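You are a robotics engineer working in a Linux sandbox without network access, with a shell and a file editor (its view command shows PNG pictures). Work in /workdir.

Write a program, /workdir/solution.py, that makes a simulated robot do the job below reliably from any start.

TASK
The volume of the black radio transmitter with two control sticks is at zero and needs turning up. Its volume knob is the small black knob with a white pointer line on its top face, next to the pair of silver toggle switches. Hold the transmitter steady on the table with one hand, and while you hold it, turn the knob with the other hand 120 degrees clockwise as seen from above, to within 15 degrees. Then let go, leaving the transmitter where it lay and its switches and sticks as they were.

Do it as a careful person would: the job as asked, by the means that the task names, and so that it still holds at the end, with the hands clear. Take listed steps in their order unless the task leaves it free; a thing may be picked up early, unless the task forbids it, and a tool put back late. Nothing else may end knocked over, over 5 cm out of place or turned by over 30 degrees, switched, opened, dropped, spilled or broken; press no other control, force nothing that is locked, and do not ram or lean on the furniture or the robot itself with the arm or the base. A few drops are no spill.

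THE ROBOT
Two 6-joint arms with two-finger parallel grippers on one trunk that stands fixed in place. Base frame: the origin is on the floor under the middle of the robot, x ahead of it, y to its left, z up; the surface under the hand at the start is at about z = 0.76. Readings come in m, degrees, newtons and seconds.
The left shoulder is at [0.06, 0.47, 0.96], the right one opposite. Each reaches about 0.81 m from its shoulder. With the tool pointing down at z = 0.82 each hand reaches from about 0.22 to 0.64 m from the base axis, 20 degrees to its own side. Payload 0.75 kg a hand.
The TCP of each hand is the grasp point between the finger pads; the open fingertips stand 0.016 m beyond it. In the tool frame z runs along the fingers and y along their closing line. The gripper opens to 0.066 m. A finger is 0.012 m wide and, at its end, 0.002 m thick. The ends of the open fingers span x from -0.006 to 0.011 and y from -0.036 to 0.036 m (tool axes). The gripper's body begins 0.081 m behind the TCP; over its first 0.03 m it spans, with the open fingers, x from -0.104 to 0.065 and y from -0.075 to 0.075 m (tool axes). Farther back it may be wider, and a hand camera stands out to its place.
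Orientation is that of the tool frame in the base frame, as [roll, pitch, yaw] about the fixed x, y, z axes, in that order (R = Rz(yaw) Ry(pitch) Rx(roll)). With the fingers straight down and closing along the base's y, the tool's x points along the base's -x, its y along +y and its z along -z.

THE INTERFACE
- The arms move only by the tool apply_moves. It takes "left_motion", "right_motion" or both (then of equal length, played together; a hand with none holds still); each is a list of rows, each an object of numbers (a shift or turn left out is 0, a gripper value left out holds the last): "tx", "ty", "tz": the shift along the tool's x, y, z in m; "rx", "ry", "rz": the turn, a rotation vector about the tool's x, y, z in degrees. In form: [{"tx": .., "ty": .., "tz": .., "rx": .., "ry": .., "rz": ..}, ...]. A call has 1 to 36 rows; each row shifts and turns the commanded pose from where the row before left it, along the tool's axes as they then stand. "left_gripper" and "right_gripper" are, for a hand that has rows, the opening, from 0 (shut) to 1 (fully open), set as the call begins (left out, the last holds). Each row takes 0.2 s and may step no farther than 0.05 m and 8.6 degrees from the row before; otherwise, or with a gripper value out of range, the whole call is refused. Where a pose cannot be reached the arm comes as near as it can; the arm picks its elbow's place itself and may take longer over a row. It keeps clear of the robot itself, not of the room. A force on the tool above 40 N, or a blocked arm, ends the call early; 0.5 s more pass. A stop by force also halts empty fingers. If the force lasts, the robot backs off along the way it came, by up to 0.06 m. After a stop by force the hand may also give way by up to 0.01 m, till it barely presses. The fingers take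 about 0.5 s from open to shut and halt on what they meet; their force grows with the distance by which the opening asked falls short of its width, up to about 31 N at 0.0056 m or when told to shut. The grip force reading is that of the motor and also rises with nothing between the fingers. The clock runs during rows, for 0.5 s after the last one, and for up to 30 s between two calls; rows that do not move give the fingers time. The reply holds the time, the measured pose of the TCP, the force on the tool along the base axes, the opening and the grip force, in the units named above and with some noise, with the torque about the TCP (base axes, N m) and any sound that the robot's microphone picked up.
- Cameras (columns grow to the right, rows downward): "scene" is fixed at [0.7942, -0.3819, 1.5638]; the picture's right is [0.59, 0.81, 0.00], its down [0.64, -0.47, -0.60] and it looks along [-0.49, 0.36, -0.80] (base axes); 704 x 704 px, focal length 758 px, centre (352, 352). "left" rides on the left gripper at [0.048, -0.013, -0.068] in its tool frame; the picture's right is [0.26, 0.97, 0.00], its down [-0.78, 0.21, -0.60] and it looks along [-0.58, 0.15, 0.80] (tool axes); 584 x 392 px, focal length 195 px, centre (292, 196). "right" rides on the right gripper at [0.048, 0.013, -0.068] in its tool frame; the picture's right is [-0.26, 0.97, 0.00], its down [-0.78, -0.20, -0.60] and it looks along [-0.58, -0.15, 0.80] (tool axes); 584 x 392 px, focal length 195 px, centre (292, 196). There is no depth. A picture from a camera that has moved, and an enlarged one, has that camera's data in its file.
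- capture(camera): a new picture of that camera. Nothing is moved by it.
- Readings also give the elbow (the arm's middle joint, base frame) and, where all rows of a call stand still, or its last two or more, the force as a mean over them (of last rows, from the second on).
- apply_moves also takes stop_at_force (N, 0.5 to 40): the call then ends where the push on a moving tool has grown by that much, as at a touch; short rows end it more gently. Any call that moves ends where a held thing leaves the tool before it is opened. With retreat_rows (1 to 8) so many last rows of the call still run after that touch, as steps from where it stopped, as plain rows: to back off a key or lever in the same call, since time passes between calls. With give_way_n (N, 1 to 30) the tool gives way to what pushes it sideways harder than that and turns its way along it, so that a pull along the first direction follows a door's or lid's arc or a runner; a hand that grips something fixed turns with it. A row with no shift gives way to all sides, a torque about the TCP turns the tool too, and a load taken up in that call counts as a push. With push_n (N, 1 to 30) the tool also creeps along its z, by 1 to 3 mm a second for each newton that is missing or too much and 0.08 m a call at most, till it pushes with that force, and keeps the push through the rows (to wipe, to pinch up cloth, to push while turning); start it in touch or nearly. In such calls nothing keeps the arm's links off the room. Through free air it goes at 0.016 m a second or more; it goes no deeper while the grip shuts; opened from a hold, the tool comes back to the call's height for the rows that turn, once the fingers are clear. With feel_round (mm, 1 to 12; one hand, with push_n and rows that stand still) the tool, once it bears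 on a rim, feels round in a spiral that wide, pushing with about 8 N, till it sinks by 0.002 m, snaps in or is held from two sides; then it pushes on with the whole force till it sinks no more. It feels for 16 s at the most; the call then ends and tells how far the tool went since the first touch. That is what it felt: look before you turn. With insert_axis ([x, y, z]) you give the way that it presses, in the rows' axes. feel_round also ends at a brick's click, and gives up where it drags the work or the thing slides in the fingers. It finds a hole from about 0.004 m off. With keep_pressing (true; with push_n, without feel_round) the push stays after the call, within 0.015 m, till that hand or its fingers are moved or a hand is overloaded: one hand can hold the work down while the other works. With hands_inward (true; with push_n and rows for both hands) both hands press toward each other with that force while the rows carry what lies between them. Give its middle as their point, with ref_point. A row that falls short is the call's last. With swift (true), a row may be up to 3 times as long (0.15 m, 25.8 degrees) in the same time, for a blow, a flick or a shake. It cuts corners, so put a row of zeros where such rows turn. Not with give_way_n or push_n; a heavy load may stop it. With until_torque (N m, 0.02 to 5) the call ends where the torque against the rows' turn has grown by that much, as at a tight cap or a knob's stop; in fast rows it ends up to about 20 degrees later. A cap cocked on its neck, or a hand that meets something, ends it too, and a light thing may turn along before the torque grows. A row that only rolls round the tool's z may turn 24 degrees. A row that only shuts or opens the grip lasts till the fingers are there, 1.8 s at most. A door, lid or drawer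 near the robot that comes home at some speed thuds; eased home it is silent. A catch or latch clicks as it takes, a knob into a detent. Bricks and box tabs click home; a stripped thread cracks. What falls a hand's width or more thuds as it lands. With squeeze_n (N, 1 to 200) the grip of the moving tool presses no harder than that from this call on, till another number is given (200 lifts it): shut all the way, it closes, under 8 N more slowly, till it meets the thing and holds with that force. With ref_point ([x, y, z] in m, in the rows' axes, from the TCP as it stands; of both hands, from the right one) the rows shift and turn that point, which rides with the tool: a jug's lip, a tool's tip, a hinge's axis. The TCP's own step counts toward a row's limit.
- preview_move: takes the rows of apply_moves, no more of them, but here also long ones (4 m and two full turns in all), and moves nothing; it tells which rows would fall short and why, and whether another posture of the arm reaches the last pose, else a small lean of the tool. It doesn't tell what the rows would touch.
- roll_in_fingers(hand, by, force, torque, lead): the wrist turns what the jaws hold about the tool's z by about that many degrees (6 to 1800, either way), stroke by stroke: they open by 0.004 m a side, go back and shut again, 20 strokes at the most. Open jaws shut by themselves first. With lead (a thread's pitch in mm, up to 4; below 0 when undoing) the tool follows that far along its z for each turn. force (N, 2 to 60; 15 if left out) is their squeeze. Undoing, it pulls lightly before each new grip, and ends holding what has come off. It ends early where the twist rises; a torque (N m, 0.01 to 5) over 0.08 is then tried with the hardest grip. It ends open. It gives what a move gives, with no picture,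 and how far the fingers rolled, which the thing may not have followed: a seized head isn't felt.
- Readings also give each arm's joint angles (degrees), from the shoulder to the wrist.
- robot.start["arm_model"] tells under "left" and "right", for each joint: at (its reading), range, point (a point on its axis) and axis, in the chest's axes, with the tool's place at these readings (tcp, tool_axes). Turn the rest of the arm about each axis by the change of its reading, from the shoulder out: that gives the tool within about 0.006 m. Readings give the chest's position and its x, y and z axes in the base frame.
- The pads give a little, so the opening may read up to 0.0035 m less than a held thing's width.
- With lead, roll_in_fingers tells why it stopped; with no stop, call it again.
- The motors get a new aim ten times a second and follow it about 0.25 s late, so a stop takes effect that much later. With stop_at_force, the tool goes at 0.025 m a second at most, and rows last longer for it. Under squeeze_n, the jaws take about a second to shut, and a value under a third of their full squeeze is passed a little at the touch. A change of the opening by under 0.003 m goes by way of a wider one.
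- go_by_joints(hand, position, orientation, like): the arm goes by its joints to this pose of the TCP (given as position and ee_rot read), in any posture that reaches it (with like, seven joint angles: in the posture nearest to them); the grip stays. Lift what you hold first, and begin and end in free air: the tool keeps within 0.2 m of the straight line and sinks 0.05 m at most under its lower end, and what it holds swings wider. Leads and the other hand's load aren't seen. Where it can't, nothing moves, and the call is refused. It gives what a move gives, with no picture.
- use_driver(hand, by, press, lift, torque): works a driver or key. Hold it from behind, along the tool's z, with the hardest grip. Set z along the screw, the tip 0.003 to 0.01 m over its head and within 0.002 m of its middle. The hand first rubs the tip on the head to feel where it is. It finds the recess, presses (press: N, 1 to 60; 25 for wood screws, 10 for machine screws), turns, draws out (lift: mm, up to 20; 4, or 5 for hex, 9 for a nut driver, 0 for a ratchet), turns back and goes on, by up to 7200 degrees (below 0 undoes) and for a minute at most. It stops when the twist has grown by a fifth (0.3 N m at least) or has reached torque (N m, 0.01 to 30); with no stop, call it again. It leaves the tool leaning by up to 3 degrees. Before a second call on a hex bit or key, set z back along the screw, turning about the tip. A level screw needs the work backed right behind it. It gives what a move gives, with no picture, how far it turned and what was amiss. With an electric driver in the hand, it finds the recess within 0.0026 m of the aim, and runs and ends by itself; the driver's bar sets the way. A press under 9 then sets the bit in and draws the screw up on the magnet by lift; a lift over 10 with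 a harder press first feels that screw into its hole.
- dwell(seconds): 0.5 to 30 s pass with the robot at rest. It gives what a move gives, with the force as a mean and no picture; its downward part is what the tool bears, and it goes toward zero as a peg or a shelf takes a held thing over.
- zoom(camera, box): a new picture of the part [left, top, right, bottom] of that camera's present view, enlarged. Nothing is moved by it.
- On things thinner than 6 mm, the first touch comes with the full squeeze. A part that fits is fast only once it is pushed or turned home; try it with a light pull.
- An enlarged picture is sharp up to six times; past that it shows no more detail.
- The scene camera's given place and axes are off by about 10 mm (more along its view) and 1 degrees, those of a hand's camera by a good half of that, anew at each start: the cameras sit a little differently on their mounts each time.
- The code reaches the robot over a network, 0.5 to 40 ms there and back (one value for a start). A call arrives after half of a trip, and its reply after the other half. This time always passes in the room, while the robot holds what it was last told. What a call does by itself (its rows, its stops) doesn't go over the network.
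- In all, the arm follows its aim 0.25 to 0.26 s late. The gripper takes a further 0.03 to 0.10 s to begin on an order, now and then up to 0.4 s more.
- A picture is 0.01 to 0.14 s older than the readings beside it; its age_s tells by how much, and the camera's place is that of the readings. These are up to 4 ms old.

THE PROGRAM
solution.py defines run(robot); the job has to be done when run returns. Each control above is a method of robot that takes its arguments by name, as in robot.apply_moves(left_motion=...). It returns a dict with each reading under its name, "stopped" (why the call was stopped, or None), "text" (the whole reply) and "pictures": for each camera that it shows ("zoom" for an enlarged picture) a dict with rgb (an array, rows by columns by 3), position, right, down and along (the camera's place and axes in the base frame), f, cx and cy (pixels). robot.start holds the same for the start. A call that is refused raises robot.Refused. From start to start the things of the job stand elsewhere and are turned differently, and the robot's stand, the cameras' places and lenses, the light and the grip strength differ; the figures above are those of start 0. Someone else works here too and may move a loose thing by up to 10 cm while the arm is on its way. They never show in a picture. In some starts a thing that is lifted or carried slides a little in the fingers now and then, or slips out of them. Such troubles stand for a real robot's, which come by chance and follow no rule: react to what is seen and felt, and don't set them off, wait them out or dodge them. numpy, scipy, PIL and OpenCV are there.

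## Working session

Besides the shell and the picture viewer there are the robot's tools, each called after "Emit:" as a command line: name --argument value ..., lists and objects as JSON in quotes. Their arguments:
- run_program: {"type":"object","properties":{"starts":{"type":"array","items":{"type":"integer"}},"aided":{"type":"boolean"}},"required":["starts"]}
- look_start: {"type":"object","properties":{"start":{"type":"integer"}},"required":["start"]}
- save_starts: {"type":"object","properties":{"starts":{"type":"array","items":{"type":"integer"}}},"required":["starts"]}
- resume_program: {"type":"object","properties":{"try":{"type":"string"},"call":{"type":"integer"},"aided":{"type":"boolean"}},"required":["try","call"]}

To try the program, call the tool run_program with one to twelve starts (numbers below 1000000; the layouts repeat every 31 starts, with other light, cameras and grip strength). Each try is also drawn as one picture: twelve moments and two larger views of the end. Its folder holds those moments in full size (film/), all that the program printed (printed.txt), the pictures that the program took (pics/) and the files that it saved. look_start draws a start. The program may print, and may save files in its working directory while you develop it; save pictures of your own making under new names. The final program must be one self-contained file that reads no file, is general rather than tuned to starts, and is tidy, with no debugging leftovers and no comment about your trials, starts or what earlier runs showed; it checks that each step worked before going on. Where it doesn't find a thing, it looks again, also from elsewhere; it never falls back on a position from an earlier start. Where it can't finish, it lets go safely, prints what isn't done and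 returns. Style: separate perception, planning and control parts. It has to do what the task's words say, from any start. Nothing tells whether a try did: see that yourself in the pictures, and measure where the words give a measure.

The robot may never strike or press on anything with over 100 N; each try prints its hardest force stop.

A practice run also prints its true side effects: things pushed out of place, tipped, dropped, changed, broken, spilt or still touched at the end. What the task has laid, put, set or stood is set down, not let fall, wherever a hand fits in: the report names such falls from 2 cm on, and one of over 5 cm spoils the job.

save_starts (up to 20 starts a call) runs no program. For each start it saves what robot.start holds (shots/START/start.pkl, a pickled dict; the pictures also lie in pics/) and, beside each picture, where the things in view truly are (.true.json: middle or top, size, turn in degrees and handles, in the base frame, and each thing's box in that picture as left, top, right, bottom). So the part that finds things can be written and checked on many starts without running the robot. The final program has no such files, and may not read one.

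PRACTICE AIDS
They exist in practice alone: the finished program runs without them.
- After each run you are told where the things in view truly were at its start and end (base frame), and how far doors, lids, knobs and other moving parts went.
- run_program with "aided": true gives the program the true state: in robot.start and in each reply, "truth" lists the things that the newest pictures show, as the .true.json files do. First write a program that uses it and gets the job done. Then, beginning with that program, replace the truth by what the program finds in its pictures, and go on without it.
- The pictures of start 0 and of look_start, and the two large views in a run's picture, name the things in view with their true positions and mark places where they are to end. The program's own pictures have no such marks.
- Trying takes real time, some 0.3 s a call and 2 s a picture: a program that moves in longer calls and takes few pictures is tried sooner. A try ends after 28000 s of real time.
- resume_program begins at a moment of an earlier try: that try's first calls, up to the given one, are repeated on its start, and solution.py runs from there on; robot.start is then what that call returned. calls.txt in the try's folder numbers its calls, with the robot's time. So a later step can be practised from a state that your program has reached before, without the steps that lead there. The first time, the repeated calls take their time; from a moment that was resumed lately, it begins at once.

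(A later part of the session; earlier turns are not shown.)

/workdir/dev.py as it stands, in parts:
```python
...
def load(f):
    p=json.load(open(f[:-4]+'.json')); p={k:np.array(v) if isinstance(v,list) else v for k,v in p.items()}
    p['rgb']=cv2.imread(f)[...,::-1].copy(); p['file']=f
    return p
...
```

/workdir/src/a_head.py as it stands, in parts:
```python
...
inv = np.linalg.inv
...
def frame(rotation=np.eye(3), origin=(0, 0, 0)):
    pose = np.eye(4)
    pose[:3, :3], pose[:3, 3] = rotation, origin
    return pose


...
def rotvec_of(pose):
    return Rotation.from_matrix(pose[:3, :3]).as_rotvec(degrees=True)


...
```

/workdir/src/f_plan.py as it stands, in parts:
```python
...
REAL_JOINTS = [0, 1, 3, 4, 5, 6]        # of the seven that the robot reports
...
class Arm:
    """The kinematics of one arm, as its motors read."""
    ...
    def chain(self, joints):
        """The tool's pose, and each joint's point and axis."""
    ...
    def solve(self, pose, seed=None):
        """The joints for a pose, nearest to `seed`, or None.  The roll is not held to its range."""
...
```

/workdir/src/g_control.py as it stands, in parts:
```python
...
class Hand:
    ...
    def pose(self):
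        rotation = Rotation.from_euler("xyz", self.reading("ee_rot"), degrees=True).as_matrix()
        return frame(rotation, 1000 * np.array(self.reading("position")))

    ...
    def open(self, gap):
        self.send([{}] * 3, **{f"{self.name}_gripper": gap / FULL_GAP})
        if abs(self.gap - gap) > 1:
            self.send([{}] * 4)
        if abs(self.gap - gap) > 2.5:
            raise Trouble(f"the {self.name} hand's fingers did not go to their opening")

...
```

View /workdir/runs/010_start3/film.png

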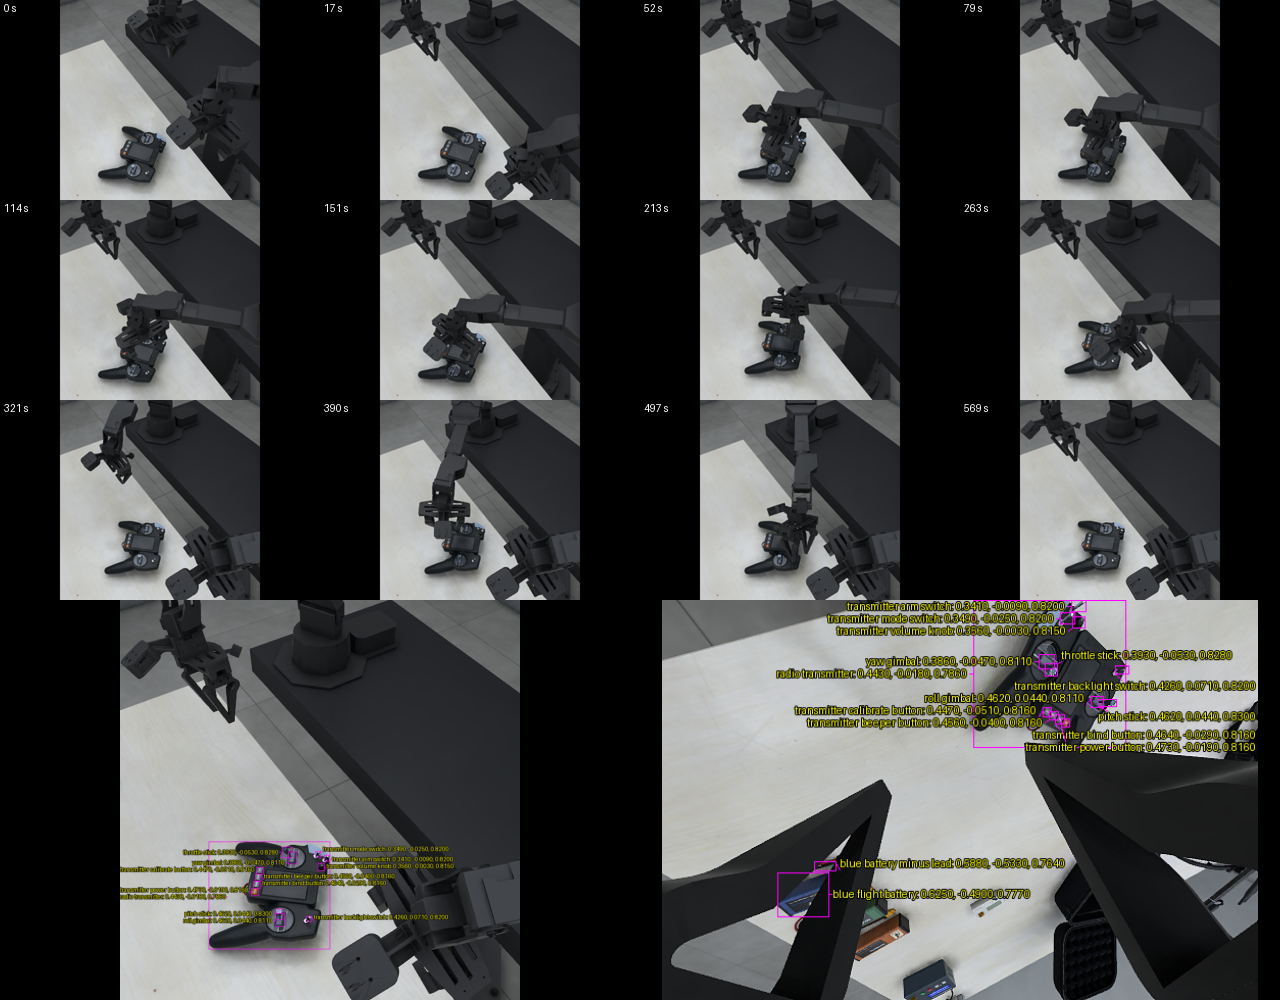

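```bash
cd /workdir && cat > t_sag2.py <<'EOF'
from dev import *
exec(''.join(open(f'src/{f}.py').read() for f in('a_head','b_model','f_plan')))
for run,st in(('010_start12',12),):
    s=pickle.load(open(f'shots/{st}/start.pkl','rb')); L=pickle.load(open(f'runs/{run}/log.pkl','rb'))
    for h,tag,aim,r in L:
        if h!='right': continue
        a=Arm(s,h); P=frame(Ro.from_euler('xyz',r[h+'_ee_rot'],degrees=True).as_matrix(),1000*np.array(r[h+'_position']))
        q=np.array(r[h+'_joint angles'])[REAL_JOINTS]; A=a.pose(aim)
        print(tag[:5],r['time'],'dq',q-aim,'dp',(P[:3,3]-A[:3,3]).round(1),'fk',(a.pose(q)[:3,3]-P[:3,3]).round(1),rotvec_of(a.pose(q)@inv(P)).round(1),'F',r[h+'_force'],r[h+'_moment'])
print(L[5][3]['text'])
EOF
python t_sag2.py | cut -c1-260
```

```text
start 1.3 dq [-0.04 -0.04 -0.04  0.15 -0.    0.  ] dp [-0.2  0.4 -0. ] fk [ 0.1 -0.2  0.4] [ 0.1 -0.1 -0. ] F [0.0, -0.6, -0.4] [-0.04, -0.05, -0.06]
moved 287.5 dq [-0.22 -0.14  0.05  0.27  0.05 -0.37] dp [ 0.4 -0.8  0.8] fk [-0.3  0.1 -0.1] [-0.1  0.1  0. ] F [2.8, 1.2, 7.3] [-0.18, 0.35, 0.0]
dwell 289.0 dq [-0.22 -0.14  0.15  0.27  0.05 -0.37] dp [ 0.  -0.9  0.3] fk [-0.4 -0.2 -0.1] [-0.   0.1  0. ] F [2.8, -0.1, 5.8] [-0.12, 0.32, 0.02]
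dwell 292.5 dq [-0.22 -0.14  0.25  0.27 -0.05 -0.37] dp [-0.6 -1.3 -0.6] fk [0.  0.1 0.4] [ 0.1 -0.   0. ] F [0.4, -0.9, 5.2] [-0.07, 0.26, 0.03]
dwell 299.1 dq [-0.22 -0.04  0.35  0.27 -0.05 -0.37] dp [-1.4 -1.5 -1.7] fk [ 0.2 -0.1  0.3] [0.1 0.1 0. ] F [-0.6, -0.5, 2.8] [-0.02, 0.16, 0.0]
dwell 319.6 dq [-0.12  0.26  0.35  0.17 -0.05 -0.27] dp [-1.8 -1.6 -3.4] fk [0.2 0.1 0. ] [ 0.  0. -0.] F [-2.5, -2.5, 0.8] [0.1, -0.11, -0.05]
moved 322.9 dq [-0.05 -0.07  1.45 -0.09 -0.63  0.29] dp [-2.2 -2.5 -7.1] fk [ 0.6 -0.3  0.2] [ 0. -0. -0.] F [-23.7, -24.7, -5.0] [0.23, -0.27, -0.05]
dwell 324.4 dq [ 0.05 -0.07  1.35 -0.09 -0.63  0.29] dp [-2.1 -2.3 -7. ] fk [0.  0.4 0.6] [ 0.  -0.1 -0. ] F [-20.4, -21.5, -3.8] [0.22, -0.26, 0.02]
dwell 328.0 dq [ 0.05  0.03  1.25 -0.09 -0.63  0.29] dp [-2.  -1.8 -6.8] fk [ 0.1  0.1 -0.1] [ 0.  -0.1 -0. ] F [-15.5, -16.9, -1.9] [0.16, -0.2, -0.01]
dwell 334.5 dq [ 0.05  0.13  1.05 -0.09 -0.53  0.19] dp [-2.  -1.4 -7.1] fk [ 0.3 -0.1  0.3] [ 0.  -0.1  0.1] F [-10.0, -10.2, -1.4] [0.11, -0.11, -0.01]
dwell 355.0 dq [ 0.05  0.43  0.95 -0.09 -0.43  0.19] dp [-2.1 -1.2 -9.4] fk [ 0.2 -0.5  0.2] [-0.1 -0.  -0. ] F [-3.3, -3.8, 1.1] [0.01, -0.06, -0.02]
moved 356.4 dq [ 0.05  0.08  0.19 -0.09 -0.01  0.19] dp [-1.   0.1 -2. ] fk [ 0.3 -0.6  0.3] [ 0. -0. -0.] F [5.9, 5.2, 6.3] [-0.29, 0.27, -0.05]
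dwell 357.9 dq [ 0.05  0.18  0.19 -0.09 -0.01  0.19] dp [-1.2 -0.1 -2.6] fk [ 0.4 -0.5 -0.1] [-0.1  0.  -0. ] F [2.3, 4.2, 5.4] [-0.24, 0.25, -0.04]
dwell 361.4 dq [ 0.05  0.28  0.29 -0.09 -0.01  0.19] dp [-1.5 -0.5 -4.3] fk [ 0.3 -0.5  0.1] [-0.1 -0.  -0. ] F [-6.5, -6.7, 2.5] [-0.04, 0.04, -0.05]
dwell 367.9 dq [ 0.05  0.48  0.29 -0.09 -0.01  0.19] dp [-1.4 -0.6 -5.8] fk [ 0.  -0.6 -0.4] [-0.1  0.1 -0. ] F [-5.8, -5.4, 2.3] [-0.02, 0.02, -0.06]
dwell 388.4 dq [ 0.05  0.68  0.29 -0.09 -0.01  0.09] dp [-1.4 -1.1 -8.4] fk [-0.2 -0.3  0.2] [-0.1 -0.   0.1] F [-3.3, -3.3, 0.8] [-0.01, 0.0, -0.02]
moved 390.8 dq [ 0.05  1.54  0.93  0.03 -0.21  0.39] dp [ -3.7  -3.2 -19.9] fk [ 0.   0.2 -0.1] [-0.  -0.   0.1] F [-3.3, -2.2, -3.0] [0.11, -0.22, 0.01]
dwell 392.3 dq [ 0.05  1.54  0.93  0.03 -0.21  0.39] dp [ -3.7  -3.1 -19.6] fk [ 0.   0.1 -0.4] [-0.  -0.   0.1] F [-1.5, -0.4, -2.5] [0.06, -0.22, -0.02]
dwell 395.8 dq [ 0.05  1.54  0.73 -0.07 -0.01  0.19] dp [ -3.3  -3.2 -18.6] fk [-0.   0.  -0.4] [ 0.  0. -0.] F [-8.2, -9.4, -5.1] [0.25, -0.2, -0.03]
dwell 402.4 dq [ 0.05  1.44  0.53 -0.07  0.09  0.19] dp [ -3.2  -2.5 -17.2] fk [ 0.2 -0.3  0.2] [ 0.1 -0.  -0. ] F [-3.5, -2.3, -2.2] [0.17, -0.08, -0.04]
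dwell 422.9 dq [ 0.15  1.34  0.33 -0.07  0.19  0.19] dp [ -3.   -1.9 -15.5] fk [-0.3  0.2  0.6] [ 0.1  0.  -0. ] F [0.5, -0.2, -0.9] [0.04, 0.04, -0.02]
moved 427.8 dq [ 0.16  2.92  0.23 -0.05  0.12  0.02] dp [ -4.3  -3.  -32.2] fk [-0.5  0.3 -0.2] [ 0. -0.  0.] F [24.2, 26.0, -0.7] [-0.29, 0.24, 0.03]
dwell 429.4 dq [ 0.06  2.82  0.33 -0.05  0.12  0.02] dp [ -4.3  -3.2 -32. ] fk [ 0.1 -0.5  0.1] [-0.1  0.  -0.1] F [22.2, 23.0, -1.2] [-0.29, 0.22, 0.02]
dwell 432.9 dq [ 0.06  2.72  0.43 -0.05  0.02  0.02] dp [ -4.5  -3.4 -31.3] fk [ 0.4 -0.2 -0.1] [ 0.1  0.  -0.1] F [17.2, 20.2, -2.0] [-0.23, 0.19, 0.05]
dwell 439.4 dq [ 0.06  2.42  0.63 -0.05  0.02  0.02] dp [ -4.4  -3.8 -29.6] fk [ 0.  -0.1  0.2] [ 0. -0. -0.] F [12.1, 14.7, -2.4] [-0.17, 0.12, 0.04]
dwell 459.9 dq [ 0.06  1.92  0.73 -0.05 -0.08  0.02] dp [ -3.8  -3.4 -25. ] fk [-0.1  0.   0.3] [-0.   0.   0.1] F [6.8, 6.7, -2.0] [-0.08, 0.05, 0.03]
moved 463.1 dq [-0.1   2.88  0.21  0.32  0.14 -0.38] dp [ -2.5  -4.5 -35.1] fk [ 0.1 -0.1  0.4] [ 0.1 -0.  -0.1] F [15.4, 23.8, -3.7] [-0.38, 0.17, 0.0]
dwell 464.6 dq [-0.1   2.88  0.31  0.32  0.14 -0.38] dp [ -2.6  -4.7 -34.9] fk [-0.1 -0.3 -0.5] [-0.   0.1 -0. ] F [13.8, 22.2, -3.8] [-0.33, 0.18, 0.01]
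dwell 468.1 dq [-0.1   2.68  0.41  0.32  0.14 -0.38] dp [ -2.9  -4.9 -34. ] fk [ 0.1 -0.2  0.2] [-0.  0. -0.] F [11.7, 17.5, -4.8] [-0.28, 0.12, 0.02]
dwell 474.6 dq [-0.1   2.48  0.51  0.32  0.04 -0.38] dp [ -2.7  -4.8 -32.3] fk [ 0.  -0.2  0.3] [-0. -0.  0.] F [7.3, 10.7, -3.7] [-0.1, 0.09, -0.02]
dwell 495.2 dq [-0.1   1.98  0.51  0.32  0.04 -0.48] dp [ -2.7  -4.3 -27. ] fk [ 0.4 -0.1  0.7] [-0.  -0.   0.1] F [3.5, 6.9, -3.2] [0.0, 0.03, 0.03]
moved 496.7 dq [ 0.    2.58  1.39 -0.17 -0.35 -0.09] dp [ -4.   -6.6 -39.3] fk [0.1 0.  0.6] [ 0.  -0.   0.1] F [7.8, 10.7, -5.9] [-0.31, 0.28, 0.0]
dwell 498.2 dq [ 0.    2.58  1.39 -0.17 -0.35  0.01] dp [ -3.8  -6.5 -38.2] fk [-0.1 -0.1 -0.5] [-0.1  0.1 -0. ] F [5.1, 7.4, -6.0] [-0.21, 0.12, -0.01]
dwell 501.8 dq [ 0.    2.48  1.29 -0.17 -0.35  0.01] dp [ -3.7  -5.9 -36.5] fk [ 0.1 -0.2 -0.3] [-0.1  0.1 -0.1] F [4.9, 8.2, -5.4] [-0.17, 0.11, 0.0]
dwell 508.3 dq [ 0.    2.28  1.19 -0.17 -0.45  0.01] dp [ -3.4  -5.2 -33.3] fk [ 0.3 -0.1 -0.4] [-0.   0.  -0.1] F [4.9, 7.2, -3.5] [-0.13, 0.12, -0.01]
dwell 528.8 dq [ 0.1   1.78  1.19 -0.17 -0.45  0.01] dp [ -3.5  -4.2 -27.6] fk [-0.2  0.1 -0.4] [-0.1  0.   0. ] F [4.1, 5.7, -2.1] [-0.04, 0.05, 0.02]
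moved 532.8 dq [ 0.06  2.51 -0.   -0.03 -0.45  0.21] dp [ -1.5  -1.3 -21.7] fk [0.1 0.5 0.3] [-0.  -0.1  0. ] F [15.8, 16.8, -4.6] [0.21, -0.36, -0.03]
dwell 534.3 dq [ 0.06  2.41  0.1  -0.03 -0.45  0.21] dp [ -1.7  -1.6 -21.6] fk [0.1 0.5 0.6] [ 0.1 -0.1  0. ] F [13.8, 15.3, -4.2] [0.19, -0.29, 0.01]
dwell 537.8 dq [-0.04  2.31  0.2  -0.03 -0.35  0.21] dp [ -2.   -1.9 -20.9] fk [ 0.5 -0.3  0.2] [ 0. -0.  0.] F [11.6, 12.1, -4.1] [0.14, -0.23, -0.01]
dwell 544.3 dq [-0.04  2.11  0.3  -0.03 -0.35  0.21] dp [ -2.3  -2.5 -20. ] fk [0.6 0.1 0.6] [ 0.1 -0.1  0. ] F [8.2, 9.2, -5.0] [0.1, -0.16, 0.0]
dwell 564.9 dq [-0.14  1.71  0.4   0.07 -0.25  0.21] dp [ -2.   -2.7 -16.8] fk [ 0.4 -0.3  0.3] [-0.   0.  -0.1] F [4.1, 5.7, -1.7] [0.01, -0.04, -0.03]
time: 16.4
left_position: [0.378, 0.2508, 0.8975]
left_ee_rot: [179.9, -0.5, 179.9]
left_force: [-1.2, 1.4, 3.4]
left_mean force: [-0.7, 1.15, 3.68]
left_moment: [0.04, 0.15, 0.01]
left_finger_gap: 0.0662
left_grasp_force: 0.0
left_joint angles: [34.5, 12.7, 0.0, 105.7, 0.2, 62.2, 34.2]
left_elbow: [0.1618, 0.4001, 1.2401]
right_position: [0.4005, -0.2398, 1.0176]
right_ee_rot: [156.1, -1.8, -179.9]
right_force: [9.6, 4.2, 1.1]
right_mean force: [10.24, 4.84, 1.05]
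right_moment: [-0.15, 0.2, 0.1]
right_finger_gap: 0.0661
right_grasp_force: 0.0
right_joint angles: [23.3, 4.4, 0.0, 96.1, 23.7, 72.8, 17.8]
right_elbow: [0.1341, -0.4359, 1.2563]
chest position: [0.0001, -0.0001, 0.9602]
chest axes: [[1.0, 0.0, 0.0], [0.0, 1.0, 0.0], [0.0, 0.0, 1.0]]
```

```bash
cd /workdir && cat > t_sag3.py <<'EOF'
from dev import *
exec(''.join(open(f'src/{f}.py').read() for f in('a_head','b_model','f_plan')))
def est(a,r,h):
    q=np.array(r[h+'_joint angles'])[REAL_JOINTS]; T,pts,ax=a.chain(q); S=np.radians(np.cross(ax,T[:3,3]-pts)).T
    return q+S.T@np.linalg.solve(S@S.T+10*np.eye(3),1000*np.array(r[h+'_position'])-T[:3,3])
if __name__=='__main__':
  D=[]
  for run,st in(('010_start12',12),('010_start3',3)):
    s=pickle.load(open(f'shots/{st}/start.pkl','rb')); L=pickle.load(open(f'runs/{run}/log.pkl','rb'))
    for hh in('left','right'):
        col=[]
        for h,tag,aim,r in L:
            if h!=hh or tag=='start': continue
            a=Arm(s,h); q=est(a,r,h); T,pts,ax=a.chain(q)
            F=np.array(r.get(h+'_mean force',r[h+'_force'])); M=np.array(r[h+'_moment'])
            tau=np.cross(ax,(T[:3,3]-pts)/1000)@F+ax@M
            col.append((q-aim,tau,F,q))
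        D.append(col)
  for k in range(40):
    print(' | '.join(' '.join('%5.2f'%x for x in c[k][0][[1,2,4]])+' t'+' '.join('%5.1f'%x for x in c[k][1][[1,2,4]]) for c in D),'' if k%5 else D[0][k][3].round())
EOF
python t_sag3.py
```

```text
 0.04  0.02  0.19 t -2.2  -2.0  -0.1 | -0.14  0.03  0.04 t -2.6  -2.6  -0.3 | -0.25  0.18  0.08 t -2.3  -2.6  -0.4 |  0.05  0.21  0.11 t -2.0  -2.0  -0.1 [ 34.  13. 105.   0.  62.  34.]
 0.04  0.09  0.17 t -2.0  -1.8  -0.0 | -0.12  0.11  0.02 t -2.4  -2.3  -0.2 | -0.21  0.22  0.09 t -2.2  -2.4  -0.4 |  0.05  0.28  0.09 t -1.9  -1.7   0.0 
 0.11  0.18  0.17 t -1.7  -1.2   0.2 | -0.10  0.26 -0.06 t -2.0  -1.5   0.1 | -0.16  0.35  0.07 t -1.9  -1.7  -0.1 |  0.07  0.36  0.07 t -1.6  -1.1   0.2 
 0.19  0.27  0.08 t -1.2  -0.4   0.4 | -0.01  0.37 -0.05 t -1.4  -0.7   0.3 | -0.06  0.49 -0.01 t -1.3  -0.7   0.2 |  0.14  0.47 -0.01 t -1.0  -0.2   0.5 
 0.37  0.33  0.03 t -0.6   0.3   0.5 |  0.26  0.37 -0.04 t -0.7   0.4   0.5 |  0.13  0.57 -0.01 t -0.7   0.1   0.4 |  0.38  0.49 -0.11 t -0.7   0.2   0.5 
 0.65  0.30  0.30 t  3.2   6.5   5.2 | -0.06  1.47 -0.62 t  4.1   8.0   6.2 |  0.87  0.18  0.07 t  4.1   7.7   6.0 |  0.83  0.06  0.24 t  2.0   4.4   3.8 [ 46.  50.  43.   0.  88. -13.]
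 0.69  0.23  0.36 t  3.4   6.5   5.4 | -0.03  1.39 -0.61 t  3.8   7.6   5.9 |  0.89  0.10  0.08 t  4.0   7.5   5.9 |  0.85  0.07  0.23 t -0.2   1.0   1.3 
 0.72  0.28  0.29 t -0.5   0.8   1.3 |  0.02  1.27 -0.61 t  2.9   6.1   4.9 |  0.91 -0.05  0.12 t  3.0   6.0   4.8 |  0.90  0.04  0.23 t -0.2   1.0   1.3 
 0.83  0.26  0.27 t -0.4   0.8   1.2 |  0.15  1.07 -0.52 t  1.6   4.0   3.5 |  1.00 -0.13  0.14 t  0.9   2.6   2.3 |  0.94  0.06  0.13 t -0.2   0.9   1.1 
 1.03  0.29  0.20 t -0.2   0.7   0.9 |  0.45  0.94 -0.46 t  0.4   1.8   1.8 |  1.21 -0.19  0.18 t  0.2   1.1   1.2 |  1.11  0.08  0.16 t -0.1   0.6   0.8 
 0.57  0.04  0.31 t -3.1  -2.6  -0.8 |  0.11  0.18 -0.04 t -3.9  -3.2  -1.0 |  0.82 -0.10  0.10 t -3.9  -4.0  -2.0 |  1.08 -1.30  0.86 t -3.2  -2.5  -0.7 [ 47.  50.  46.  -0.  85. -13.]
 0.65  0.03  0.30 t -3.0  -2.4  -0.7 |  0.17  0.18 -0.02 t -3.6  -2.8  -0.8 |  0.82 -0.02  0.08 t -3.4  -3.5  -1.6 |  1.13 -1.29  0.84 t -2.9  -2.1  -0.4 
 0.70  0.13  0.28 t -2.4  -1.6  -0.2 |  0.29  0.28 -0.03 t -1.5   0.2   1.1 |  0.87  0.10 -0.02 t -2.4  -2.2  -0.9 |  1.23 -1.18  0.76 t -2.3  -1.4  -0.0 
 0.79  0.24  0.20 t -1.5  -0.6   0.3 |  0.46  0.25 -0.05 t -0.4   1.5   1.9 |  0.97  0.17 -0.06 t -1.3  -0.6   0.2 |  1.33 -1.10  0.74 t -1.4  -0.3   0.6 
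 1.00  0.37  0.12 t -0.5   0.3   0.7 |  0.71  0.26 -0.06 t -0.3   1.1   1.4 |  1.15  0.21 -0.10 t -0.4   0.3   0.5 |  1.56 -1.02  0.66 t -0.6   0.5   0.9 
 1.49  0.20  0.12 t  3.7   5.3   3.5 |  1.53  0.95 -0.19 t  3.3   3.7   2.1 |  1.69  0.78 -0.23 t  3.4   3.4   2.0 |  2.16 -0.15  0.27 t  2.5   2.7   1.4 [ 46.  51.  43.  -0.  88. -43.]
 1.47  0.18  0.10 t  3.4   4.8   3.1 |  1.51  0.94 -0.19 t  1.7   1.2   0.2 |  1.68  0.77 -0.22 t -0.9  -2.8  -2.4 |  2.17 -0.23  0.29 t  2.1   2.0   0.9 
 1.49 -0.01  0.20 t  2.4   3.5   2.3 |  1.51  0.73 -0.00 t  3.1   3.5   2.0 |  1.60  0.85 -0.26 t -0.7  -2.4  -2.1 |  2.12 -0.26  0.29 t  0.6  -0.1  -0.5 
 1.49 -0.11  0.20 t  1.5   2.1   1.4 |  1.46  0.54  0.08 t  2.4   2.7   1.5 |  1.51  0.89 -0.33 t -0.4  -1.9  -1.7 |  2.07 -0.29  0.33 t  0.5  -0.2  -0.6 
 1.53 -0.25  0.30 t  0.4   0.6   0.4 |  1.39  0.34  0.17 t  0.8   0.5   0.2 |  1.35  0.80 -0.34 t  0.2  -0.6  -0.8 |  1.93 -0.30  0.33 t  0.2  -0.4  -0.6 
 2.96  0.06  0.31 t -1.1  -5.7  -5.0 |  2.91  0.22  0.12 t -2.2  -7.8  -6.5 |  2.97 -0.09  0.23 t -1.6  -6.2  -5.3 |  2.94 -0.04  0.49 t  0.8  -2.6  -2.8 [46. 49. 50.  0. 69. 66.]
 2.91  0.08  0.31 t -0.1  -4.1  -3.9 |  2.84  0.31  0.10 t -2.2  -7.6  -6.2 |  2.90 -0.01  0.20 t -1.1  -5.6  -4.9 |  2.85  0.03  0.46 t  0.0  -3.5  -3.3 
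 2.77  0.13  0.27 t  0.0  -3.7  -3.6 |  2.71  0.44  0.04 t -1.3  -6.2  -5.3 |  2.78  0.12  0.14 t -0.9  -4.9  -4.3 |  2.73  0.03  0.47 t  0.2  -3.1  -3.0 
 2.61  0.16  0.28 t  0.3  -2.9  -3.0 |  2.44  0.63  0.02 t -0.5  -4.5  -4.1 |  2.60  0.13  0.14 t -0.1  -3.5  -3.4 |  2.55  0.05  0.38 t  0.4  -2.4  -2.4 
 2.16  0.18  0.22 t  0.4  -1.8  -2.0 |  1.95  0.73 -0.09 t  0.4  -2.3  -2.4 |  2.13  0.24  0.04 t  0.3  -2.0  -2.1 |  2.16  0.05  0.27 t  0.4  -1.6  -1.8 
 2.88  0.22  0.19 t  0.9  -4.7  -3.2 |  2.92  0.20  0.13 t  0.3  -5.7  -3.7 |  2.86 -0.11  0.47 t  0.4  -5.0  -3.3 |  2.82  0.19  0.18 t  0.6  -4.6  -3.1 [ 57.  44.  67.   0.  32. 127.]
 2.80  0.30  0.17 t  0.7  -4.6  -3.1 |  2.86  0.27  0.12 t  0.5  -5.2  -3.4 |  2.78 -0.02  0.45 t  0.8  -3.8  -2.7 |  2.79  0.21  0.20 t  0.6  -4.4  -2.9 
 2.68  0.39  0.17 t  1.2  -3.6  -2.6 |  2.70  0.40  0.13 t  1.0  -4.1  -2.9 |  2.67  0.06  0.44 t  1.0  -3.1  -2.3 |  2.65  0.32  0.12 t  0.9  -3.5  -2.5 
 2.48  0.49  0.07 t  1.4  -2.5  -1.9 |  2.51  0.49  0.02 t  1.6  -2.3  -1.8 |  2.45  0.18  0.36 t  1.4  -2.2  -1.7 |  2.49  0.41  0.10 t  1.4  -2.3  -1.8 
 2.00  0.57 -0.04 t  1.5  -1.2  -1.1 |  2.02  0.53  0.05 t  1.6  -1.1  -1.1 |  2.08  0.16  0.34 t  1.3  -1.1  -1.1 |  2.00  0.54  0.02 t  1.3  -1.1  -1.0 
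 2.89  0.93 -0.24 t  5.3   3.2   0.8 |  2.63  1.40 -0.35 t  4.0   0.9  -0.1 |  2.83  1.15 -0.44 t  5.7   4.4   1.5 |  2.82  0.82 -0.27 t  5.2   3.4   0.9 [ 57.  43.  66.   0.  35. 127.]
 2.82  0.88 -0.22 t  5.0   2.7   0.5 |  2.56  1.37 -0.35 t  3.4   0.2  -0.6 |  2.74  1.10 -0.41 t  5.3   3.8   1.2 |  2.77  0.78 -0.29 t  4.8   2.9   0.6 
 2.69  0.73 -0.14 t  4.2   1.8   0.1 |  2.46  1.27 -0.35 t  3.2   0.2  -0.6 |  2.65  0.84 -0.05 t  5.0   3.7   1.2 |  2.64  0.62 -0.18 t  4.2   2.0   0.2 
 2.49  0.60 -0.09 t  3.3   0.7  -0.4 |  2.25  1.20 -0.43 t  2.6  -0.4  -0.8 |  2.46  0.66 -0.04 t  3.6   1.7   0.3 |  2.44  0.53 -0.17 t  3.1   0.6  -0.4 
 2.03  0.48 -0.02 t  1.9  -0.4  -0.8 |  1.76  1.18 -0.45 t  1.7  -0.7  -0.9 |  2.07  0.46  0.06 t  1.9  -0.0  -0.5 |  1.99  0.40 -0.07 t  1.9  -0.3  -0.7 
 2.68 -0.22  0.04 t -0.1  -5.4  -4.4 |  2.52  0.04 -0.42 t -0.5  -6.4  -5.1 |  2.59 -0.15 -0.21 t -0.7  -6.0  -4.7 |  2.60  0.11 -0.49 t -0.4  -5.3  -4.3 [46. 33. 77.  0. 73. 46.]
 2.64 -0.19  0.10 t  0.0  -4.9  -4.1 |  2.45  0.14 -0.43 t -0.3  -5.8  -4.6 |  2.52 -0.05 -0.22 t -0.5  -5.6  -4.4 |  2.54  0.16 -0.48 t -0.2  -5.0  -4.0 
 2.54 -0.07  0.12 t  0.3  -4.1  -3.5 |  2.33  0.21 -0.35 t  0.2  -4.6  -3.9 |  2.43  0.08 -0.20 t -0.0  -4.5  -3.7 |  2.45  0.25 -0.49 t  0.3  -4.0  -3.5 
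 2.35  0.02  0.21 t  0.7  -2.8  -2.6 |  2.15  0.35 -0.32 t  0.7  -3.3  -3.0 |  2.22  0.23 -0.14 t  0.4  -3.1  -2.8 |  2.27  0.35 -0.39 t  0.7  -2.9  -2.7 
 1.89  0.15  0.21 t  0.8  -1.6  -1.7 |  1.74  0.41 -0.25 t  0.9  -1.7  -1.8 |  1.82  0.31 -0.05 t  0.8  -1.6  -1.6 |  1.85  0.43 -0.30 t  0.8  -1.5  -1.6 
```

```bash
cd /workdir && ls && cat build.sh && wc -l src/* && cat src/a_head.py src/b_model.py
```

```text
__pycache__
ba.pkl
ba.py
build.sh
carve.py
clear.py
dev.py
exp.py
exp2.py
fingerfit.py
kin.py
lib0.py
mont.py
parts.py
pics
poses.npy
runs
scenefits.pkl
shots
solution.py
src
start0
survey.py
t_dbg.py
t_mask.py
t_plan.py
t_s.py
t_sag.py
t_sag2.py
t_sag3.py
t_scene.py
t_tri.py
t_why.py
#!/bin/bash
cd /workdir; cat src/a_head.py src/b_model.py src/c_percept.py src/d_find.py src/f_plan.py src/g_control.py src/z_debug.py > solution.py; python -m py_compile solution.py
   75 src/a_head.py
  153 src/b_model.py
  110 src/c_percept.py
  112 src/d_find.py
  237 src/f_plan.py
  388 src/g_control.py
   17 src/z_debug.py
 1092 total
"""Turn the volume knob of a radio transmitter 120 degrees clockwise.

One hand grips a handle of the transmitter and bears it down on the table.  The
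other is steered onto the knob by its own camera and turns it in short strokes
that keep the fingers away from the toggle switches; the knob's white line is
read after every stroke.

Lengths are in millimetres and angles in degrees; a pose is a 4 x 4 matrix.
"""
from collections import namedtuple
from functools import lru_cache
from itertools import product

import cv2
import numpy as np
from scipy import ndimage
from scipy.spatial.distance import cdist
from scipy.spatial.transform import Rotation


class Trouble(Exception):
    """A step did not work out."""


# --------------------------------------------------------------------------
# Geometry
# --------------------------------------------------------------------------

X, Y, Z = np.eye(3)
inv = np.linalg.inv


def unit(vectors):
    return vectors / np.maximum(np.linalg.norm(vectors, axis=-1, keepdims=True), 1e-12)


def wrap(angle):
    return (angle + 180.0) % 360.0 - 180.0


def frame(rotation=np.eye(3), origin=(0, 0, 0)):
    pose = np.eye(4)
    pose[:3, :3], pose[:3, 3] = rotation, origin
    return pose


def shift(offset):
    return frame(origin=offset)


def turn(rotvec, about=(0, 0, 0)):
    rotation = cv2.Rodrigues(np.radians(np.asarray(rotvec, float)))[0]
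    return frame(rotation, about - rotation @ about)


def rotvec_of(pose):
    return Rotation.from_matrix(pose[:3, :3]).as_rotvec(degrees=True)


def apply(pose, points):
    return np.asarray(points, float) @ pose[:3, :3].T + pose[:3, 3]


def heading(vector):
    return np.degrees(np.arctan2(vector[1], vector[0]))


def angle_between(a, b):
    return np.degrees(np.arccos(np.clip(unit(a) @ unit(b), -1, 1)))


def grid(*axes):
    return np.array(list(product(*axes)), float)


# --------------------------------------------------------------------------
# Shapes of the transmitter and of the hands
#
# The transmitter's frame lies in the middle of its face, with x to the user's
# right, y from the handles to the switches, and z up.  Solids are arrays of
# balls (x, y, z, radius).
# --------------------------------------------------------------------------

TABLE_HEIGHT = 760.0
FACE_HEIGHT = 51.5                      # above the table
KNOB_TOP = np.array([-44.0, 76.6, 8.6])
KNOB_RADIUS = 4.75
NUTS = [(-58.4, 81.05), (-64.9, 64.9), (58.4, 67.0)]
GIMBALS = [(-58.2, 25.3), (60.2, 25.35)]
BUTTONS = [(-22.27 + 13.8 * i, -23.42) for i in range(4)]
SCREEN = (-25.16, 21.9, -11.44, 59.66)
BEZEL = (-27.7, 24.44, -13.98, 62.2)
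PLATE = [(-91.5, 46.86), (-72.3, 52.5), (-64.9, 89.9), (-74.0, 86.0), (-85.5, 67.0)]
FACE = [(-81, 20), (-70, 6), (-27, 8), (-27, -31), (24, -31), (24, 8), (70, 6), (83, 20),
        (82, 40), (72, 78), (42, 80), (36, 68), (-30, 70), (-37, 82), (-68, 82), (-84, 50)]
HANDLE = np.array([(66, -8, -22, 21), (77, -30, -27, 19), (82.5, -40, -29.5, 17), (85.5, -50, -32, 15.5),
                   (87.7, -60, -35, 14.5), (90, -70, -38, 12.5), (91.5, -78, -40, 10)], float)
HANDLES = [HANDLE, HANDLE * (-1, 1, 1, 1)]
BARE_SPOTS = np.array([(41, 58, 0), (74, 52, 0), (77, -30, -8), (-77, -30, -8), (85.5, -50, -16.5), (-85.5, -50, -16.5)])

FULL_GAP = 66.0
TIP_Z = 16.0                            # the fingertips, in the tool frame
TIP_FRONT, TIP_REAR, TIP_THICKNESS = 8.3, -1.4, 1.6
FRONT_SLOPE, REAR_SLOPE, OUTER_SLOPE, INNER_SLOPE = 0.203, 0.345, 0.435, 0.092
FINGER_ROOT = np.array([(21, 2, -36), (22, 30, -38), (22, 42, -52), (20, 42, -75), (-30, 0, -85), (-25, 2, -50)])

# Points on edges; seen along its tangent in a picture, an edge is bright on the left.
Edges = namedtuple("Edges", "points tangents")


def joined(parts):
    return Edges(*(np.vstack(column) for column in zip(*parts)))


def path_edges(corners, spacing, margin=0.8):
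    parts = []
    for a, b in zip(corners[:-1], corners[1:]):
        length, tangent = np.linalg.norm(b - a), unit(b - a)
        inset = min(margin, length / 2)
        steps = np.linspace(inset, length - inset, max(1, round(length / spacing)))
        parts.append((a + np.outer(steps, tangent), np.tile(tangent, (len(steps), 1))))
    return joined(parts)


def loop_edges(corners, z, spacing, bright_inside=True):
    corners = np.c_[corners, np.full(len(corners), z)][::1 if bright_inside else -1]
    return path_edges(np.vstack([corners, corners[:1]]), spacing)


def rectangle(left, right, bottom, top):
    return np.array([(left, bottom), (right, bottom), (right, top), (left, top)], float)


def ring(centre, radius, count, phase=0.0):
    angles = np.radians(phase + np.arange(count) * 360.0 / count)
    return np.asarray(centre) + radius * np.c_[np.cos(angles), np.sin(angles)]


def face_edges():
    """The lines on the transmitter's face that do not move with any control."""
    parts = [loop_edges(rectangle(*SCREEN), 4.97, 3),
             loop_edges(rectangle(*BEZEL), 4.36, 3, bright_inside=False),
             path_edges(np.c_[PLATE[:3], np.full(3, 0.44)], 1.5)]
    parts += [loop_edges(rectangle(-5.5, 5.5, -4.4, 4.4) + at, 6.14, 3) for at in BUTTONS]
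    parts += [loop_edges(ring(at, 4.14, 6, 30), 2.59, 1.5) for at in NUTS]
    for at in GIMBALS:
        parts.append(loop_edges(ring(at, 21.56, 48), 0.06, 3))
        parts.append(loop_edges(ring(at, 23.92, 48), 0.0, 3, bright_inside=False))
    return joined(parts)


def handle_edges(eye):
    """The outline of both handles against the table, as seen from a point."""
    parts = []
    for handle in HANDLES:
        centres, radii = handle[1:, :3], handle[1:, 3:]
        sight = unit(centres - eye)
        left = unit(np.cross(np.gradient(centres, axis=0), sight))
        onward = np.cross(sight[-1], left[-1])
        cap = centres[-1] + ring((0, 0), radii[-1], 12)[1:6] @ np.array([left[-1], onward])
        parts.append(path_edges(np.vstack([centres + radii * left, cap, (centres - radii * left)[::-1]]), 1.5))
    return joined(parts)


def finger_corners(side, gap, back):
    """A finger's cross-section `back` behind its tip: front outer, front inner, rear inner, rear outer."""
    front, rear = TIP_FRONT + FRONT_SLOPE * back, TIP_REAR - REAR_SLOPE * back
    inner = side * (gap / 2 + INNER_SLOPE * back)
    outer = side * (gap / 2 + TIP_THICKNESS + OUTER_SLOPE * back)
    return np.c_[[front, front, rear, rear], [outer, inner, inner, outer], np.full(4, TIP_Z - back)]


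def finger_hull(side, gap):
    return np.vstack([finger_corners(side, gap, 0), (FINGER_ROOT + Y * gap / 2) * (1, side, 1)])


def finger_edges(gap):
    """The outline of both fingertips as the hand's camera sees it."""
    parts = []
    for side in (-1, 1):
        tip, root = finger_corners(side, gap, 0), finger_corners(side, gap, 25)
        parts.append(path_edges(np.array([root[0], *tip[:3], root[2]])[::-side], 1.2))
    return joined(parts)


def balls(points, radius):
    points = np.reshape(points, (-1, 3))
    return np.c_[points, np.broadcast_to(radius, len(points))]


def placed_balls(pose, solid):
    return balls(apply(pose, solid[:, :3]), solid[:, 3])


def clearance(first, second):
    return (cdist(first[:, :3], second[:, :3]) - first[:, 3:] - second[:, 3]).min()


def fingertip_balls(gap):
    """The skin of the fingers' last 24 mm."""
    sections = [finger_corners(side, gap, back) for side in (-1, 1) for back in range(0, 25, 2)]
    return balls([np.linspace(corners, np.roll(corners, 1, axis=0), 6, endpoint=False) for corners in sections], 0.0)


@lru_cache(maxsize=None)
def hand_balls(gap):
    return np.vstack([
        balls([finger_corners(side, gap, back) for side in (-1, 1) for back in (0, 12, 25, 40, 55)], 1.0),
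        balls(grid([-18, 3, 24], [-gap / 2 - 15, gap / 2 + 15], [-50, -68]), 12),   # the fingers' roots
        balls(grid([-8, 10], np.linspace(-56, 56, 6), [-97]), 23),                  # their rail
        balls(grid([56], [-15, 15], [-80]), 15),                                    # the camera
        balls([(-85, 0, -117), (-45, 0, -120)], (32, 22)),                          # the bracket on the back
        balls(grid([0], [0], [-135, -165, -200]), 36)])                             # the wrist


FACE_EDGES = face_edges()
SHELL_BALLS = np.vstack([
    balls(grid(np.linspace(-76, 78, 12), np.linspace(10, 76, 6), [-13, -35]), 15),
    balls(grid(np.linspace(-19, 16, 4), [-25, -10], [-9, -30]), 15), *HANDLES])
SWITCH_BALLS = np.vstack([np.linspace((x, y, 1, 1.4), (x, y + 6, 16, 2.3), 9) for x, y in NUTS])
BY_THE_KNOB_BALLS = np.vstack([
    SWITCH_BALLS, balls([(*at, 2) for at in ring(NUTS[0], 4.1, 12)], 0.5),
    balls([(*at, 3) for at in ring((-24.5, 69), 6.5, 24)] + [(-31, y, 3) for y in range(55, 69, 2)], 1.5)])
CONTROL_BALLS = np.vstack([
    SWITCH_BALLS, balls([(60.2, 25.4, 10), (60.2, 25.4, 21), (-58.2, 19, 10), (-58.2, 14, 20)], 7),
    balls([(x, y, 2) for x, y in BUTTONS] + [KNOB_TOP - 4 * Z], 7)])
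```

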